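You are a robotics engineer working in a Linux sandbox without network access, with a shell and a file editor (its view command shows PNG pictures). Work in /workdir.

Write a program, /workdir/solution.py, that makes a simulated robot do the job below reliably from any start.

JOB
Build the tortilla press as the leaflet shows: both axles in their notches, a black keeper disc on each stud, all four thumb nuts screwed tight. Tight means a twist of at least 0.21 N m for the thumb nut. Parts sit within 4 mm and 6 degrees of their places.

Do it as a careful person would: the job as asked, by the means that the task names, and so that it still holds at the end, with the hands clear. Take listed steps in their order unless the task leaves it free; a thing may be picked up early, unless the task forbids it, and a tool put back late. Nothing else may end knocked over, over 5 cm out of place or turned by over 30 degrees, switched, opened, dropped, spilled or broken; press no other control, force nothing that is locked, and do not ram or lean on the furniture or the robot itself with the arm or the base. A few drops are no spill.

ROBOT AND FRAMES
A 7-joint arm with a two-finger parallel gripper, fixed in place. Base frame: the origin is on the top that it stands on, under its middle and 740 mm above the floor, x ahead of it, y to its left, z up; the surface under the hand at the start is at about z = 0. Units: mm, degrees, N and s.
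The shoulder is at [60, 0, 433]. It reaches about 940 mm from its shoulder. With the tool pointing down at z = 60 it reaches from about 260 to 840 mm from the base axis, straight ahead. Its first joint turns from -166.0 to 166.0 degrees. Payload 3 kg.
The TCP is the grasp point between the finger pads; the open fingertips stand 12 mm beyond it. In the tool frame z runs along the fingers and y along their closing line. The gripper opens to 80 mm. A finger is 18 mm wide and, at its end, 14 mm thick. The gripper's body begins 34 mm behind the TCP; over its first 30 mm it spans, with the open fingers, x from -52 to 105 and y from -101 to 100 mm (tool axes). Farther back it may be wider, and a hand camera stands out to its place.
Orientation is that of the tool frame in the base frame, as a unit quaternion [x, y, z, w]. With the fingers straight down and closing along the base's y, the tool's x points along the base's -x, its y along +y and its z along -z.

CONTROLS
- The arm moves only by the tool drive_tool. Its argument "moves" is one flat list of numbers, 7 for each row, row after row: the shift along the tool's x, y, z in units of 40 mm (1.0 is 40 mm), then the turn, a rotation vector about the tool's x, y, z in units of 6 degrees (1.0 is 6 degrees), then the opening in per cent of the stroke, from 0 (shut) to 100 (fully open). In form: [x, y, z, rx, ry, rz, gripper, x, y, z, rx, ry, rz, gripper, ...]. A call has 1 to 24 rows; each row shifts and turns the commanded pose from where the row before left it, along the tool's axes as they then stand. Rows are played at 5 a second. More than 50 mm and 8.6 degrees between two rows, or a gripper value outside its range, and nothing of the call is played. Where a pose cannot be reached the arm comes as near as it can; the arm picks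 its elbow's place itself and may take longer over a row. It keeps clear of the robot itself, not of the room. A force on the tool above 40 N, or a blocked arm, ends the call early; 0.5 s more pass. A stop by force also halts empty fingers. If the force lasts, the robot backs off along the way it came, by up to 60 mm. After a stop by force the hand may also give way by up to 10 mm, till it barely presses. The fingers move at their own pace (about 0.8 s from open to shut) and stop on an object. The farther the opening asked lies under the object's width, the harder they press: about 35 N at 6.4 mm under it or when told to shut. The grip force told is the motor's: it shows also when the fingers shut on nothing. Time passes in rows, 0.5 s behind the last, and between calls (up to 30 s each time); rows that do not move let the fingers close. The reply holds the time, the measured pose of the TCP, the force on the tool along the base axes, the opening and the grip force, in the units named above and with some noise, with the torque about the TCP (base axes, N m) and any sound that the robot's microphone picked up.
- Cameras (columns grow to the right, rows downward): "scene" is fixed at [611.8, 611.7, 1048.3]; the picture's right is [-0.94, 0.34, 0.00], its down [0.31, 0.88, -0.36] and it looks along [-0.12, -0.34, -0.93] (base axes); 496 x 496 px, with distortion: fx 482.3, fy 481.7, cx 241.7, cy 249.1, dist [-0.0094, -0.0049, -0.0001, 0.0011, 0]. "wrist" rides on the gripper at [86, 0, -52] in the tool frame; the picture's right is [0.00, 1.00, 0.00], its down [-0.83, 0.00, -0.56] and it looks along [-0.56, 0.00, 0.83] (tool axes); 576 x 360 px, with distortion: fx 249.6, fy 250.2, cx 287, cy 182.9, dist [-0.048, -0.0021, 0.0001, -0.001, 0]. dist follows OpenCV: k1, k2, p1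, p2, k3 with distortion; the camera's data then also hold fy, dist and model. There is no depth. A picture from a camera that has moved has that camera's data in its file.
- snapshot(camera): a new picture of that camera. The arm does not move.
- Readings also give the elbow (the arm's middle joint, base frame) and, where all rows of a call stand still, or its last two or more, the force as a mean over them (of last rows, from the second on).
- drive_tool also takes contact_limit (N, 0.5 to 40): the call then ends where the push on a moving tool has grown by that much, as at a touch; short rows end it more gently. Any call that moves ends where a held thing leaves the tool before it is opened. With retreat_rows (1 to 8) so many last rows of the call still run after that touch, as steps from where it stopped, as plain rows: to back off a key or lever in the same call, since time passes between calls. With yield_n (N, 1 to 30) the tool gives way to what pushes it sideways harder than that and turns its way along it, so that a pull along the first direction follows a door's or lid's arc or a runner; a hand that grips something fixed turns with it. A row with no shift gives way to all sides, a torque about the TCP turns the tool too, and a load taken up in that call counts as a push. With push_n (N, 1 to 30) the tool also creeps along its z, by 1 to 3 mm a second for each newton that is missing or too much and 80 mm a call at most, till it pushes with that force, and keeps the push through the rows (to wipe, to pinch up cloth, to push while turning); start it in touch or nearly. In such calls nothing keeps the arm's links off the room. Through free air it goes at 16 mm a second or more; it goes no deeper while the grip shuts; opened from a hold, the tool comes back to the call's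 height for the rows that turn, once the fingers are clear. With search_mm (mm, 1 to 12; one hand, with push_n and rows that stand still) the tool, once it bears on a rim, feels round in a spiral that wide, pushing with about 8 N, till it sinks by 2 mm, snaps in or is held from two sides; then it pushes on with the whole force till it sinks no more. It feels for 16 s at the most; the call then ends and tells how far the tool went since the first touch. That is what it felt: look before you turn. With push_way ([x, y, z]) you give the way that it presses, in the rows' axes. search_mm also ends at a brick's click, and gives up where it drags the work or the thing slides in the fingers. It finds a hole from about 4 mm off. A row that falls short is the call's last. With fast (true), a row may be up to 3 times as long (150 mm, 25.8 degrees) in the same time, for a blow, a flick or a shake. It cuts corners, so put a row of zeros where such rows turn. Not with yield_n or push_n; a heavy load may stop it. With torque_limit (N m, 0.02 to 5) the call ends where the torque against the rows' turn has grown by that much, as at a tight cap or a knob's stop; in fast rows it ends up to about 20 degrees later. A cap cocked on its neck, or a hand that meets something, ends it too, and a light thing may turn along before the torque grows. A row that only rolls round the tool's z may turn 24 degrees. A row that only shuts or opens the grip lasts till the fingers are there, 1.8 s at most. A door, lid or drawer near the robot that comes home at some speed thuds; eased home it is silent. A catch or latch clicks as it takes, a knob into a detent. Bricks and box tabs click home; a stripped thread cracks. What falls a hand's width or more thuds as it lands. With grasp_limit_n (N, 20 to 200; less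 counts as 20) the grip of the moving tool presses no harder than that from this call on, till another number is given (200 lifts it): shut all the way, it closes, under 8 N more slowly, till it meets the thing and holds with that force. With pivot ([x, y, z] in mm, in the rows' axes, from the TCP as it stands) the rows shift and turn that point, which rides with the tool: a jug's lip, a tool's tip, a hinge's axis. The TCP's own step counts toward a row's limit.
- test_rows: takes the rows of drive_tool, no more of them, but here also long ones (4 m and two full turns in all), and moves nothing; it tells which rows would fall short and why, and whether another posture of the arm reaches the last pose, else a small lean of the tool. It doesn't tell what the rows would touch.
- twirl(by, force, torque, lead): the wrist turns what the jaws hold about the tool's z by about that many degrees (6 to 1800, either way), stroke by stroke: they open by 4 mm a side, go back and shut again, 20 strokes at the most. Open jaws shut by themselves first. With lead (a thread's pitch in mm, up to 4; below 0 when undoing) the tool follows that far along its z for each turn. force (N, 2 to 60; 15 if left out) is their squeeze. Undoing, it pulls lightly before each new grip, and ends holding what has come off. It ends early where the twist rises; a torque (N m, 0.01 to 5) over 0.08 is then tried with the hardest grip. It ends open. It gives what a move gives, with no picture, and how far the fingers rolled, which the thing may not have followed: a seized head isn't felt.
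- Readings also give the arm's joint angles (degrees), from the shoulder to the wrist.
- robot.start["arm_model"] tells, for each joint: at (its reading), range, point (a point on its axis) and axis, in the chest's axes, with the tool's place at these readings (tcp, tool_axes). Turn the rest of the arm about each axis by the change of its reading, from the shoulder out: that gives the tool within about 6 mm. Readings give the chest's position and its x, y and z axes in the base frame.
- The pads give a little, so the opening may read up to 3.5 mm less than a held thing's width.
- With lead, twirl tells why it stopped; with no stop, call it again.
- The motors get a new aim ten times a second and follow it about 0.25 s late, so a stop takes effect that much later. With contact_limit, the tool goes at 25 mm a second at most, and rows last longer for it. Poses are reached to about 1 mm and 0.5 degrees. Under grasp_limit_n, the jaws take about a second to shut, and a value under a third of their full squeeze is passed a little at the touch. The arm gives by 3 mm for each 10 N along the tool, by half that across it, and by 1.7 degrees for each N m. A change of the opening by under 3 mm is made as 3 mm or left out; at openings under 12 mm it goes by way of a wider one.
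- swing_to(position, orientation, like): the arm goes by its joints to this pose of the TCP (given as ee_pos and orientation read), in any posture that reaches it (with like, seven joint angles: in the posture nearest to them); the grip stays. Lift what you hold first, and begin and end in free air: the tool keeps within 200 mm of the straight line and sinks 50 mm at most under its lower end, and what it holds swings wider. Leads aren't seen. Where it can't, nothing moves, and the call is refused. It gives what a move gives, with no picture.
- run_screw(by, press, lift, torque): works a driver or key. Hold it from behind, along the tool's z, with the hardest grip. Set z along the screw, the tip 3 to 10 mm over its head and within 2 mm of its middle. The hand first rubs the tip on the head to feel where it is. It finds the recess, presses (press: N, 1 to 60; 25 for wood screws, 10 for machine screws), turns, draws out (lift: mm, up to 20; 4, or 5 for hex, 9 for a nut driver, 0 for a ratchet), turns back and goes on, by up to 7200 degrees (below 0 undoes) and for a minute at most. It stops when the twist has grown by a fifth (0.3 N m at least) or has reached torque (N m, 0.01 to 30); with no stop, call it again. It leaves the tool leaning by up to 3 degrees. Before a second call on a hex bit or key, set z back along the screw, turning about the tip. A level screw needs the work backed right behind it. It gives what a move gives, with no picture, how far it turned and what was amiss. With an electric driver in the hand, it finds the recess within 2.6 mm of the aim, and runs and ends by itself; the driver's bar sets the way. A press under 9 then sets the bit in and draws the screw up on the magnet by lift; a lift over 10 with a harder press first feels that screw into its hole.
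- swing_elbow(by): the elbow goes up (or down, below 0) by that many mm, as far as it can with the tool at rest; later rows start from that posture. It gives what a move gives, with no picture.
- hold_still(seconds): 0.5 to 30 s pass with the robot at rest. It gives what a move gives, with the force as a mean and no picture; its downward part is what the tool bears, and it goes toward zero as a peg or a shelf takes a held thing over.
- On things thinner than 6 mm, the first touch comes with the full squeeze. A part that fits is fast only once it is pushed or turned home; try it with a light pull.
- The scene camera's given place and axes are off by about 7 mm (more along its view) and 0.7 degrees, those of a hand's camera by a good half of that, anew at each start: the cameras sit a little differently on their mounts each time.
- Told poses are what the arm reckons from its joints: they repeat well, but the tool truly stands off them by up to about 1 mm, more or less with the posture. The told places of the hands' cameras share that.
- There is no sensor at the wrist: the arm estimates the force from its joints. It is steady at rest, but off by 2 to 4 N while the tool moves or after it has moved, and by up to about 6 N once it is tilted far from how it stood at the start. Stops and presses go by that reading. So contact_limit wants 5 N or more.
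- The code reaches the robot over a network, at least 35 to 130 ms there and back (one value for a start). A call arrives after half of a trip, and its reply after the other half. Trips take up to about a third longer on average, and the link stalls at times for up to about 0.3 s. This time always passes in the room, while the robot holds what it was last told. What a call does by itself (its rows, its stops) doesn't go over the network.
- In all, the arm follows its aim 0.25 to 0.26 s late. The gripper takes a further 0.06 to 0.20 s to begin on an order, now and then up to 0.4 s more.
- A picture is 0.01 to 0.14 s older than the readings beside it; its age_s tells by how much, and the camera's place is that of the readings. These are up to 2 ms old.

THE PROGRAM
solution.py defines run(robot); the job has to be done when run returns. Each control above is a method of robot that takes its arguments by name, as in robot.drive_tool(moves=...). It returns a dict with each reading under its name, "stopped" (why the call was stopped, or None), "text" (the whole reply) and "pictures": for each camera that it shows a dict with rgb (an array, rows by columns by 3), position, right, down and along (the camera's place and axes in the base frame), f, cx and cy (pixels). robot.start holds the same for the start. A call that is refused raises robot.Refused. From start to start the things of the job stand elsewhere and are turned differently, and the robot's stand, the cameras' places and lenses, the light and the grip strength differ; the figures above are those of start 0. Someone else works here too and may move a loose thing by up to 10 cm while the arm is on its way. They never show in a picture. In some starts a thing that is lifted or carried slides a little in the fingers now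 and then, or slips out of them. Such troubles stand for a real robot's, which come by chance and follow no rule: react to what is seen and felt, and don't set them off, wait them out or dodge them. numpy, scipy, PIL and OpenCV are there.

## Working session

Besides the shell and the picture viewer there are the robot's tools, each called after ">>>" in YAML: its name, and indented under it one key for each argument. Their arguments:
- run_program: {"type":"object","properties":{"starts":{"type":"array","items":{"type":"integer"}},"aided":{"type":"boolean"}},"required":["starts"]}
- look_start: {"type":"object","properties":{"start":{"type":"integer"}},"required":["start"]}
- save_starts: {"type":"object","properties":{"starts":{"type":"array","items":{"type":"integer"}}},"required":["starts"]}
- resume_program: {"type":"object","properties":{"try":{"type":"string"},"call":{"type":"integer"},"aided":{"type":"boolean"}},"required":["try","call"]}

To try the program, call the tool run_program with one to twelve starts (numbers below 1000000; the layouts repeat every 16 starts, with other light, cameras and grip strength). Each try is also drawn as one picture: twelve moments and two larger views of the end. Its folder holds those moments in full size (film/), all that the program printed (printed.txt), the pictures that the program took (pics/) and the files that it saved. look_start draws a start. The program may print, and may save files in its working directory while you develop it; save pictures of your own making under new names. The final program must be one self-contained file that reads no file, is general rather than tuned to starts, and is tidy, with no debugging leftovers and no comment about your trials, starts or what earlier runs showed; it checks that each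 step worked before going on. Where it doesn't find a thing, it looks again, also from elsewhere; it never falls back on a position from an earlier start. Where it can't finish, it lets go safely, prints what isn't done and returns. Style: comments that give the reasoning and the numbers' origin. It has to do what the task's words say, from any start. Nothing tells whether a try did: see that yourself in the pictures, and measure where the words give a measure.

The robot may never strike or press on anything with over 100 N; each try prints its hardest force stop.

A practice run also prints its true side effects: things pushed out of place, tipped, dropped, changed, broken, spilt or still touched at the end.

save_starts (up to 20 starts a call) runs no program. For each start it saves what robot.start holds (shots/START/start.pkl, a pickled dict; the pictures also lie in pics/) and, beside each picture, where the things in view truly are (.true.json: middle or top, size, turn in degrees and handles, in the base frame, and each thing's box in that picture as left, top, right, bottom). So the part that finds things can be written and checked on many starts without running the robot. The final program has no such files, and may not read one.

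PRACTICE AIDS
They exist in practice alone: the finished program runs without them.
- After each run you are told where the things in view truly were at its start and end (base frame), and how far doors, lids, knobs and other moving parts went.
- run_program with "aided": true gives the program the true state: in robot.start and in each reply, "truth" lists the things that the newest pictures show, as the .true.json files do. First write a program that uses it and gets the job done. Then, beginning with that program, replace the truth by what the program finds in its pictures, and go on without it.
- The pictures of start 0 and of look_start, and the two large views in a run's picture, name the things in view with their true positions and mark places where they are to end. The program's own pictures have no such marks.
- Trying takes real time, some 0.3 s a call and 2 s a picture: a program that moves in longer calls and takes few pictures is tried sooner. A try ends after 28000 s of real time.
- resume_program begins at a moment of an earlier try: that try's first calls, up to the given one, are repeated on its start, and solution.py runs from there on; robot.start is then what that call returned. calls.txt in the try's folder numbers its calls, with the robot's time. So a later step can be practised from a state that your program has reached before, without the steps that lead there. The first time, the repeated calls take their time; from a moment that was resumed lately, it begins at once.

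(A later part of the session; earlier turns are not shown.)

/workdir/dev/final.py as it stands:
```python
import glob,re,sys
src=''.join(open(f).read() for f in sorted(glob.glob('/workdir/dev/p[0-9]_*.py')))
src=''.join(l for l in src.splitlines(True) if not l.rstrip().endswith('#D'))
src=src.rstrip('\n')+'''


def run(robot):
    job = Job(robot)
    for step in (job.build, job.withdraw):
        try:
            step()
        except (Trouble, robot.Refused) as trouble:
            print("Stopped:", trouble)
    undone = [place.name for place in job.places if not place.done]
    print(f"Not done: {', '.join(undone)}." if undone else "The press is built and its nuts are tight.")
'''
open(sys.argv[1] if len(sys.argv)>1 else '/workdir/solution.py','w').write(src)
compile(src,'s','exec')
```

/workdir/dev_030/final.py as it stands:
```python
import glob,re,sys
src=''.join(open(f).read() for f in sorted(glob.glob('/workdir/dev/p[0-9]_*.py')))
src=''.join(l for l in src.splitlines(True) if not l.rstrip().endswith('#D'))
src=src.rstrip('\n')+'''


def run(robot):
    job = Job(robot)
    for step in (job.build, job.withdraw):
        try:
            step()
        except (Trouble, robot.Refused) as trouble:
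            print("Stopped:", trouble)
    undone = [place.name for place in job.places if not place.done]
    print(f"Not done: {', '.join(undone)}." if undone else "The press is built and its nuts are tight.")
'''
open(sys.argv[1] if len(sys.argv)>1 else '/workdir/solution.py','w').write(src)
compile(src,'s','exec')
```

```bash
cd /workdir/dev && export OMP_NUM_THREADS=1 OPENBLAS_NUM_THREADS=1 && cp -r /workdir/dev /workdir/dev_031 2>/dev/null; cat f1.py | head -40; cat y5.py; python final.py && awk 'length>120' /workdir/solution.py | wc -l; grep -nE '#D|_mark|print\(' /workdir/solution.py; wc -l /workdir/solution.py
```

```text
from lay import *
_mark=lambda j:0
for s in map(int,sys.argv[1:]):
    job=layout(s); out=[]; t0=time.time()
    for t in job.loose:
        if tilt_of(t.pose)<5 or t.kind=='lever': t.pose=flat(*t.position[:2],job.floor(t.position[None])[0],yaw_of(t.pose))
    def desc(p):
        c=Body(p.opening).clearance(p.tool(),job.things(p.thing))
        return f'{p.thing.kind}{p.cost:.0f}'+(f'(c{c:.0f})' if c<6 else '')+''.join(f'{n}{v:.0f}' for n,v in zip('tsw',(tilt_of(p.grasp.pose),*untwist(inv(p.grasp.pose)@p.grasp.coming)[[3,5]])) if abs(v)>1)+('L' if p.grasp.width>45 else '')
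    a=job.arm
    def grasp(p):
        out.append(desc(p)); job.loose.remove(p.thing); a.held=p.thing; a.grip=inv(p.grasp.pose); a.gap=p.grasp.width; a.pose=p.tool()
    def line(goal,*x,**k): a.pose=goal
    def aside(target=None):
        a.held.pose=target; out.append(f'->{a.held.position[:2].round().astype(int).tolist()}'); job.loose.append(a.held); a.held=None
    def come(p): out.append('hook%.0f'%tilt_of(p.tool())); a.pose=p.tool(); job.failed.append(np.eye(4)); return True
    job.take=grasp; job.come_down=come; a.line=line; a.fingers=lambda *x,**k:out.append('drag'); job.set_aside=aside
    job.clear_round_press(); out.append('|')
    for place in job.places:
        try: job.fetch(place)
        except Trouble as e: out.append(f'**{e}**')
        a.held=None; place.thing=Thing(place.kind,job.base.pose@place.poses[0])
    print(s,' '.join(out),'%.0fs'%(time.time()-t0),flush=True)
from x6 import *
for name in sys.argv[1:]:
    U,job=survey(name); t0=time.time()
    job.view_from=(lambda P:(lambda target,z,roll,tip=0:P(target,z,roll)))(lambda target,z,roll,U=U,job=job,used=[]:pick(U,job,used,target,z,roll))
    def pick(U,job,used,target,z,roll):
        ks=[k for k in sorted(U.V)[:22] if k not in used]
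        k=ks[0] if z!=300 else min(ks,key=lambda k:abs(U.V[k].tool[2,3]-300)+norm(U.V[k].tool[:2,3]-target[:2]))
        used.append(k); v=U.V[k]; v.pose=v.told@twist(job.arm.mount); return v
    job.survey(); print(name,len(job.loose),yaw_of(job.base.pose).round(),round(time.time()-t0))
0
2169:                print("   ", trouble)
2189:            print(place.name)
2214:            print("Stopped:", trouble)
2216:    print(f"Not done: {', '.join(undone)}." if undone else "The press is built and its nuts are tight.")
2216 /workdir/solution.py
```

```bash
cd /workdir/dev && cat p3_arm.py
```

```text
# ------------------------------------------------------------------------------ reach and room

SHOULDER = np.array([60., 0., 433.])
FINGERTIP = 12.   # beyond the TCP
SAFE_Z = 340.     # the fingers pass over the leaflet, the tallest thing here
STEEP = -.45      # the tool's z has to point down more than this, 63 degrees from the vertical
LOOSE_TOP = 75.   # no loose part stands higher, so a way above this is safe from those that were moved


def polar(position):
    """Distance and direction of a place from the first joint's axis."""
    x, y = position[:2] - SHOULDER[:2]
    return np.hypot(x, y), np.degrees(np.arctan2(y, x))


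def roll_of(tool):
    """The tool's heading against the arm's. The last joint allows about -119 to 209 degrees."""
    upright = twist(np.r_[0, 0, 0, -lean_of(tool)]) @ tool
    return wrap(yaw_of(upright) - polar(tool[:3, 3])[1] - 45) + 45


def lean_of(tool):
    """The rotation vector that takes straight down to the tool's z."""
    axis = np.cross([0, 0, -1.], tool[:3, 2])
    return axis / (norm(axis) + 1e-12) * tilt_of(tool)


def tool_at(radius, direction, z, roll, *lean):
    turned = twist([0, 0, 0, *(lean or (0, 0, 0))]) @ flat(yaw=direction + roll) @ DOWN
    return pose_of(np.r_[SHOULDER[:2], z] + radius * heading(direction), turned[:3, :3])


def coordinates(tool):
    """The reverse of tool_at()."""
    return np.array([*polar(tool[:3, 3]), tool[2, 3], roll_of(tool), *lean_of(tool)])


class Kinematics:
    def __init__(self, start):
        model, chest = start["arm_model"], np.array(start["chest position"])
        self.at, self.range = np.array(model["at"]), np.array(model["range"])
        self.point, self.axis = np.array(model["point"]) + chest, np.array(model["axis"])
        self.axis /= norm(self.axis, axis=1)[:, None]
        axes = Rotation.from_matrix(np.transpose(model["tool_axes"])).as_matrix()
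        self.tool = pose_of(model["tcp"] + chest, axes)

    def forward(self, joints):
        """The tool's pose, and a point on and the direction of each joint's axis."""
        turns = Rotation.from_rotvec(self.axis * np.radians(joints - self.at)[:, None]).as_matrix()
        T, points, axes = np.eye(4), [], []
        for point, axis, turn in zip(self.point, self.axis, turns):
            points.append(apply(T, point))
            axes.append(T[:3, :3] @ axis)
            T = T @ pose_of(point - turn @ point, turn)
        return T @ self.tool, np.array(points), np.array(axes)

    def solve(self, tool):
        """Joint angles for a pose, with the elbow up and room left at every joint; else None."""
        radius, direction = polar(tool[:3, 3])
        joints = np.array([direction, radius / 9 - 10, 0, np.clip(215 - radius / 5, 60, 160), 0, 25, -roll_of(tool)])
        free = np.array([0, 1, 3, 4, 5, 6])  # the third joint stays at zero, which keeps the elbow up
        for _ in range(25):
            T, points, axes = self.forward(joints)
            turn = Rotation.from_matrix(tool[:3, :3] @ T[:3, :3].T).as_rotvec()
            miss = np.r_[tool[:3, 3] - T[:3, 3], 300 * turn]
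            if norm(miss) < .3:
                inside = (joints > self.range[:, 0] + [3, 3, 3, 32, 3, 5, 10]).all()
                return joints if inside and (joints < self.range[:, 1] - [3, 3, 3, 1, 3, 5, 10]).all() else None
            J = np.vstack([np.cross(axes, T[:3, 3] - points).T, 300 * axes.T])[:, free]
            step = np.linalg.solve(J.T @ J + 30 * np.eye(6), J.T @ miss)
            joints[free] += np.degrees(step) / max(1, abs(step).max() / .4)
        return None


def hand_boxes(gap):
    """The hand in the tool frame: the robot's description, with the body's taper as measured by touch."""
    s = Shape()
    for side in (-1, 1):
        s.box(-9, 9, side * gap / 2, side * (gap / 2 + 14), -8, FINGERTIP)
        s.box(-10.5, 10.5, side * (gap / 2 + 8), side * (gap / 2 + 26), -34, -8)
    s.box(-21, 21, -101, 101, -60, -34)    # the body, which grows thicker upward
    s.box(-24, 24, -103, 103, -90, -60)
    s.box(-32, 32, -104, 104, -105, -90)
    s.box(-52, -20, -20, 20, -85, -43)     # the block on its back
    for x0, x1, z in ((86, 105, -48), (76, 86, -53), (66, 76, -59), (20, 66, -68)):
        s.box(x0, x1, -18, 18, -100, z)    # the slanting camera and its bracket
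    s.box(-52, 52, -104, 104, -145, -105)  # the wrist
    s.box(-52, 52, -52, 52, -260, -145)
    return s.boxes


class Body:
    """The hand at one opening, with what it carries, for telling how near it comes to things."""

    # The leaflet's and the stand's models are the least exact.
    MARGIN = {"leaflet": 3., "stand": 4.}

    def __init__(self, gap, load=None, grip=None):
        self.boxes = hand_boxes(gap)
        self.points = box_edges(self.boxes)
        self.hull = self.points[self.points[:, 2] <= -34]   # all but the fingers has to stay off the table
        self.load = None if load is None else (load.shape.boxes, grip)
        if load is not None:
            carried = apply(grip, box_edges(load.shape.boxes))
            self.points, self.hull = np.r_[self.points, carried], np.r_[self.hull, carried]

    def clearance(self, tool, things, enough=30.):
        """Two boxes are nearest at an edge of one or a corner of the other, so both are tried."""
        points, back = apply(tool, self.points), inv(tool)
        low, high = points.min(0) - enough, points.max(0) + enough
        least = min(enough, apply(tool, self.hull)[:, 2].min() - TRAY_FLOOR)
        for thing in things:
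            corners = thing.corners().reshape(-1, 3)
            a, b = corners.min(0), corners.max(0)
            if (a > high).any() or (b < low).any():
                continue
            corners = apply(back, corners)
            gaps = [box_distance(corners, self.boxes)]
            if self.load:
                gaps.append(box_distance(apply(inv(self.load[1]), corners), self.load[0]))
            near = points[((points > a - enough) & (points < b + enough)).all(1)]
            if len(near):
                gaps.append(thing.distance(near))
            least = min(least, np.concatenate(gaps).min() - self.MARGIN.get(thing.kind, 0))
        return least


@functools.lru_cache(None)
def body_at(gap):
    return Body(gap)


# -------------------------------------------------------------------------------------- the arm

class Trouble(Exception):
    """A step went wrong; the text says how."""


class Boxed(Trouble):
    """The hand is boxed in."""


class Moved(Trouble):
    """A part is not where it should be; `where` is the place to start looking."""

    def __init__(self, text, where):
        super().__init__(text)
        self.where = where


class Fell(Moved):
    """The same for a part that may have tipped over."""


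class Arm:
    def __init__(self, robot):
        self.robot, self.kinematics = robot, Kinematics(robot.start)
        self.mount = np.zeros(6)
        self.biases = [View(robot.start["pictures"]["wrist"]).tool[:3, 3] - robot.start["ee_pos"]]
        self.note(robot.start)
        self.opening = self.gap
        self.held = None   # the thing in the fingers
        self.grip = None   # and its pose in the tool frame
        self.squared = None   # that pose as it was planned
        self.drops = 0

    def note(self, reply):
        self.pose = pose_of(reply["ee_pos"] + np.median(self.biases, 0),
                            Rotation.from_quat(reply["orientation"]).as_matrix())
        self.gap, self.reply = reply["finger_gap"], reply
        return reply["stopped"]

    def look(self):
        """A wrist picture. Its camera's place tells the tool's pose more finely than the readings do."""
        view = View(self.robot.snapshot(camera="wrist")["pictures"]["wrist"], self.mount, self.gap)
        self.biases.append(view.tool[:3, 3] - self.reply["ee_pos"])
        self.pose = view.tool
        if self.held:
            self.held.pose = self.pose @ self.grip
        return view

    def body(self):
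        return Body(self.gap if self.held else self.opening, self.held, self.grip)

    def rows(self, poses, start):
        steps = [untwist(inv(a) @ b) / [40, 40, 40, 6, 6, 6] for a, b in zip([start] + poses, poses)]
        return [float(x) for step in steps for x in (*step, min(100, self.opening / .8))]

    def play(self, poses, **options):
        """Drive through the poses, a row each. Returns why the arm stopped early, or None."""
        start = self.pose
        for first in range(0, len(poses), 24):
            part = poses[first:first + 24]
            stopped = self.note(self.robot.drive_tool(moves=self.rows(part, start), **options))
            if stopped: print('  stop', stopped[:100], self.gap) if 'grew' not in stopped and 'sank' not in stopped else 0  #D
            if stopped and "left the tool" in stopped:   # give the fingers time to shut on nothing
                self.note(self.robot.hold_still(seconds=.6))
            if self.held and self.gap < 8:
                thing, self.held, self.drops = self.held, None, self.drops + 1
                way = np.array([start] + part)   # the arm notices some two rows late
                row = max(0, norm(way[:, :3, 3] - self.pose[:3, 3], axis=1).argmin() - 2)
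                where = apply(way[row] @ self.grip, middle_of(thing.shape))
                raise Fell(f"the {thing.kind} slipped out of the fingers", where)
            if stopped:
                return stopped
            start = part[-1]
        return None

    def line(self, goal, step=30., rest=0, **options):
        way = untwist(inv(self.pose) @ goal)
        count = int(max(norm(way[:3]) / step, norm(way[3:]) / 6)) + 1
        return self.play([self.pose @ twist(way * (k + 1) / count) for k in range(count)] + [goal] * rest, **options)

    def settle(self, goal, points=np.zeros((1, 3)), within=.4):
        """Friction leaves the arm up to 1 mm off; nudge it till these tool points are nearer than that."""
        for _ in range(5):
            miss = apply(self.pose, points) - apply(goal, points)
            if norm(miss[:, :2], axis=1).max() < within and abs(miss[:, 2]).max() < 2 * within:
                break
            stopped = self.line(self.pose @ twist(.7 * untwist(inv(self.pose) @ goal)), 4, contact_limit=12)
            if stopped:
                return stopped
        return None

    def fingers(self, opening, **options):
        self.opening = opening
        self.note(self.robot.drive_tool(moves=self.rows([self.pose] * 2, self.pose), **options))

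    def reaches(self, tool, things=()):
        """Whether the joints allow the pose, with the wrist and the forearm clear of tall things."""
        joints = self.kinematics.solve(tool) if tool[2, 2] < STEEP and -105 <= roll_of(tool) <= 195 else None
        if joints is None:
            return False
        elbow, wrist = self.kinematics.forward(joints)[1][[3, 4]]
        forearm = np.linspace(wrist, elbow, 6)
        return all(thing.distance(forearm).min() > 90 for thing in things if thing.kind in ("leaflet", "base"))

    def within_reach(self, tool):
        """The pose, shifted toward the middle of the arm's range as far as it has to be."""
        radius, direction = polar(tool[:3, 3])
        for shift in np.arange(0, 400, 12):
            moved = flat(*np.sign(520 - radius) * shift * heading(direction)) @ tool
            joints = self.kinematics.solve(moved)
            if joints is not None and joints[3] < 170:   # folded further, the arm may swing its elbow round
                return moved
        return tool

    def sweep(self, a, b, step=36):
        """Poses from a to b round the robot, so that the last joint never has to pass its stop."""
        ends = np.array([coordinates(a), coordinates(b)])
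        change = ends[1] - ends[0]
        length = norm([change[0], np.radians(change[1]) * ends[:, 0].max(), change[2]])
        turn = norm([change[1] + change[3], *change[4:]])
        count = int(max(length / step, turn / 7)) + 1
        return [tool_at(*v) for v in np.linspace(*ends, count + 1)[1:]]

    def shaft(self, end, height, body, things, wanted):
        """Poses from an end of a way up to the height, with a step aside first if something overhangs."""
        wanted = min(wanted, body.clearance(end, things) - 1)
        asides = [np.zeros(3)] + [d * heading(a) for d in (30, 60, 90) for a in range(0, 360, 45)]
        for aside in asides:
            beside = flat(*aside) @ end
            top = self.within_reach(raised(beside, height - end[2, 3]))
            poses = [end] + (self.sweep(end, beside, 15) if aside.any() else []) + self.sweep(beside, top)
            fine = self.sweep(end, beside, 10) + self.sweep(beside, top, 15)
            if all(body.clearance(T, things) >= wanted for T in fine) and all(self.reaches(T) for T in poses[1:]):
                return poses
        return None

    def route(self, goal, things):
        """The lowest way up, across and down that keeps well clear of everything."""
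        body, lowest = self.body(), max(self.pose[2, 3], goal[2, 3])
        if norm((goal - self.pose)[:2, 3]) > 30:
            lowest = max(lowest, *(T[2, 3] + LOOSE_TOP - apply(T, body.points)[:, 2].min() for T in (self.pose, goal)))
        for wanted in (25, 12, 4):
            for height in np.r_[lowest, np.arange(lowest + 20, 420, 25)]:
                rise, fall = (self.shaft(end, height, body, things, wanted) for end in (self.pose, goal))
                if not rise or not fall:
                    break
                across = self.sweep(rise[-1], fall[-1])
                if (all(body.clearance(T, things) >= wanted for T in across)
                        and all(self.reaches(T, things) for T in across)):
                    return rise[1:] + across + fall[-2::-1] + [goal]
        return self.winding_route(goal, body, things)

    def winding_route(self, goal, body, things):
        """Where no plain way is clear, two trees of short steps grow from the ends till they meet."""
        scale = np.array([1, 8, 1, 2, 3, 3, 3])   # about the mm by which the hand's rim moves for each unit
        ends = np.array([coordinates(self.pose), coordinates(goal)])
        tight = np.array([body.clearance(T, things) for T in (self.pose, goal)]) - 1
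        low, high = ends.min(0) - [60, 12, 0, 40, 20, 20, 0], ends.max(0) + [120, 12, 0, 40, 20, 20, 0]
        low[2], high[2] = high[2], max(high[2], SAFE_Z + 80)

        def free(v):   # more room is asked for, the farther from the ends
            away, tool = norm((v - ends) * scale, axis=1), tool_at(*v)
            return (body.clearance(tool, things) >= min(12, *(tight + away / 12))
                    and (away.min() < 30 or self.reaches(tool, things)))

        def steps(a, b):
            return list(np.linspace(a, b, int(norm((b - a) * scale) / 14) + 2)[1:])

        def grow(tree, target):
            """A tree is a list of ways from its root. Returns the way that gets nearest the target."""
            way = tree[norm((np.array([way[-1] for way in tree]) - target) * scale, axis=1).argmin()]
            for v in itertools.takewhile(free, steps(way[-1], target)):
                way = way + [v]
                tree.append(way)
            return way

        trees, random = [[[end]] for end in ends], np.random.default_rng(0)
        for k in range(400):
            first = grow(trees[k % 2], random.uniform(low, high))
            second = grow(trees[1 - k % 2], first[-1])
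            if np.allclose(first[-1], second[-1]):
                way = second + first[-2::-1] if k % 2 else first + second[-2::-1]
                for i in list(range(1, len(way) - 1)) * 2:   # the arm would cut sharp corners anyhow
                    if free((way[i - 1] + way[i + 1]) / 2):
                        way[i] = (way[i - 1] + way[i + 1]) / 2
                print('  winding', k, len(way))  #D
                return [tool_at(*v) for v in way[1:]] + [goal]
        raise Boxed("there is no clear way for the arm")

    def tangled(self):
        """The arm's own choice of posture drifts: the elbow sinks aside, or the bent wrist rolls toward its stop."""
        elbow, roll, bend = np.abs(self.reply["joint angles"])[[2, 4, 5]]
        return elbow > (70 if self.held else 35) or roll > 100 and bend > 20

    def untangle(self, things):
        """Bring the arm back into its plain posture. The way of a swing is not known, so it is made high up."""
        for _ in range(12):   # with a joint at its stop, each call gains only a little height
            top = self.within_reach(raised(self.pose, max(0, SAFE_Z + 40 - self.pose[2, 3])))
            if self.play(self.route(top, things)) or self.pose[2, 3] > SAFE_Z:
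                break
        joints = np.array(self.reply["joint angles"])
        if abs(joints[4]) > 90 and self.pose[2, 3] > SAFE_Z:   # bend the wrist the right way, then roll it back
            bent = np.r_[joints[:5], max(joints[5], 30), joints[6]]
            unrolled = np.r_[joints[:4], 0, bent[5], np.clip(joints[4] + joints[6], -190, 100)]
            postures = np.r_[np.linspace(joints, bent, 24), np.linspace(bent, unrolled, 48)]
            way = [self.kinematics.forward(posture)[0] for posture in postures]
            self.play([raised(T, max(0, self.pose[2, 3] - T[2, 3])) for T in way])
            print('  led round', np.round(self.reply['joint angles']).tolist())  #D
        joints = self.kinematics.solve(self.pose)
        if joints is not None and self.pose[2, 3] > SAFE_Z:
            with contextlib.suppress(self.robot.Refused):   # nothing has moved then
                self.note(self.robot.swing_to(position=self.pose[:3, 3].tolist(), like=joints.tolist(),
                                              orientation=Rotation.from_matrix(self.pose[:3, :3]).as_quat().tolist()))
            print('  untangled', np.round(self.reply['joint angles']).tolist())  #D

    def travel(self, goal, things):
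        for attempt in range(3):
            if attempt == 2 or self.tangled():
                self.untangle(things)
            try:
                stopped = self.play(self.route(goal, things))
            except Boxed:   # by the models the hand touches something already, so no way counts as clear
                stopped = self.line(self.within_reach(raised(self.pose, 40)), 6, contact_limit=15)
            miss = untwist(inv(self.pose) @ goal)
            if norm(miss[:3]) < 5 and norm(miss[3:]) < 2:
                return
            if stopped and "force" in stopped:
                break
        raise Trouble(f"the arm did not get there ({stopped})")
```

```bash
cd /workdir/dev && export OMP_NUM_THREADS=1 OPENBLAS_NUM_THREADS=1 && (timeout 500 python f1.py 0 1 2 3 4 5 6 7 > /tmp/f1a.txt 2>&1 &) ; timeout 500 python f1.py 8 9 10 11 12 13 14 15; sleep 20; cat /tmp/f1a.txt
```

```text
8 | yoke12t10L hook22 plate1 post4 post8t10 lever9 disc5 disc5 disc3 disc3 nut6 nut6 nut6 nut8 18s
9 | yoke13t20L hook18 plate3s5 post3 post4 lever10 disc4 disc4 disc2 disc21(c1) nut6 nut6 nut8 nut22 27s
10 | yoke10t10L plate12t30s-5 post3 post15s20 lever1 disc4 disc4 disc11(c5) disc15(c5)t10 nut6 nut6 nut11t10 nut14(c5) 16s
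  early disc [407.0, 241.0, 0.0] inf
11 disc20(c2)t10 ->[166, 479] | yoke16t10s-10 hook28 plate5s10 post7L post9s-10 lever2 disc4 disc4 disc2 disc2 nut6 nut8 nut16t20 nut26(c4) 29s
12 | yoke13t20L plate14t30 post3 post18s-20 lever10t30 disc4 disc4 disc8t10 disc15(c6)t10 nut6 nut6 nut6 nut8 14s
13 | yoke8L plate5t10s5 post3 post7t20 lever10 disc4 disc5 disc4 disc8t10 nut6 nut6 nut8 nut14(c5) 12s
14 | yoke7L hook27 plate6s10 post4 post10t20 lever8t30 disc5 disc5 disc3 disc8t10 nut6 nut6 nut6 nut6 25s
15 | yoke8L plate6t20 post4 post12L lever10 disc4 disc4 disc2 disc4 nut6 nut6 nut8 nut18(c3) 13s
0 | yoke8L plate8t10s10 post3 post5t10 lever10 disc4 disc4 disc2 disc12(c4) nut6 nut6 nut6 nut6 13s
1 | yoke8L plate10t20s-10 post3 post4 lever1 disc4 disc4 disc2 disc7t10 nut6 nut6 nut10 nut12 12s
2 | yoke8L hook32 plate8t10s10 post3 post4 lever10 disc4 disc4 disc3 disc3 nut6 nut6 nut8 nut12 18s
3 | yoke8L hook27 plate8t10s10 post6t10 post3 lever9t30 disc4 disc4 disc2 disc22(c2) nut6 nut6 nut8 nut18(c3) 26s
4 | yoke9L plate8t10s10 post3 post26(c2)t10s5L ->[147, 412] post3 lever10t30 disc4 disc4 disc2 disc19(c3)t10 nut6 nut6 nut15 nut32(c1)t45 ->[155, 316] nut6 26s
5 | yoke8L hook36 plate5s10 post3 post7t10 lever10 disc4 disc4 disc3 disc8t10 nut6 nut6 nut6 nut7 22s
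6 | yoke8L hook31 plate3s5 post3 post12L lever9t30 disc4 disc4 disc2 disc3 nut6 nut6 nut6 nut27t40 26s
7 | yoke8L plate8t20s5 post7L post13w20 lever2 disc4 disc4 disc2 disc7 nut6 nut6 nut6 nut8 14s
```

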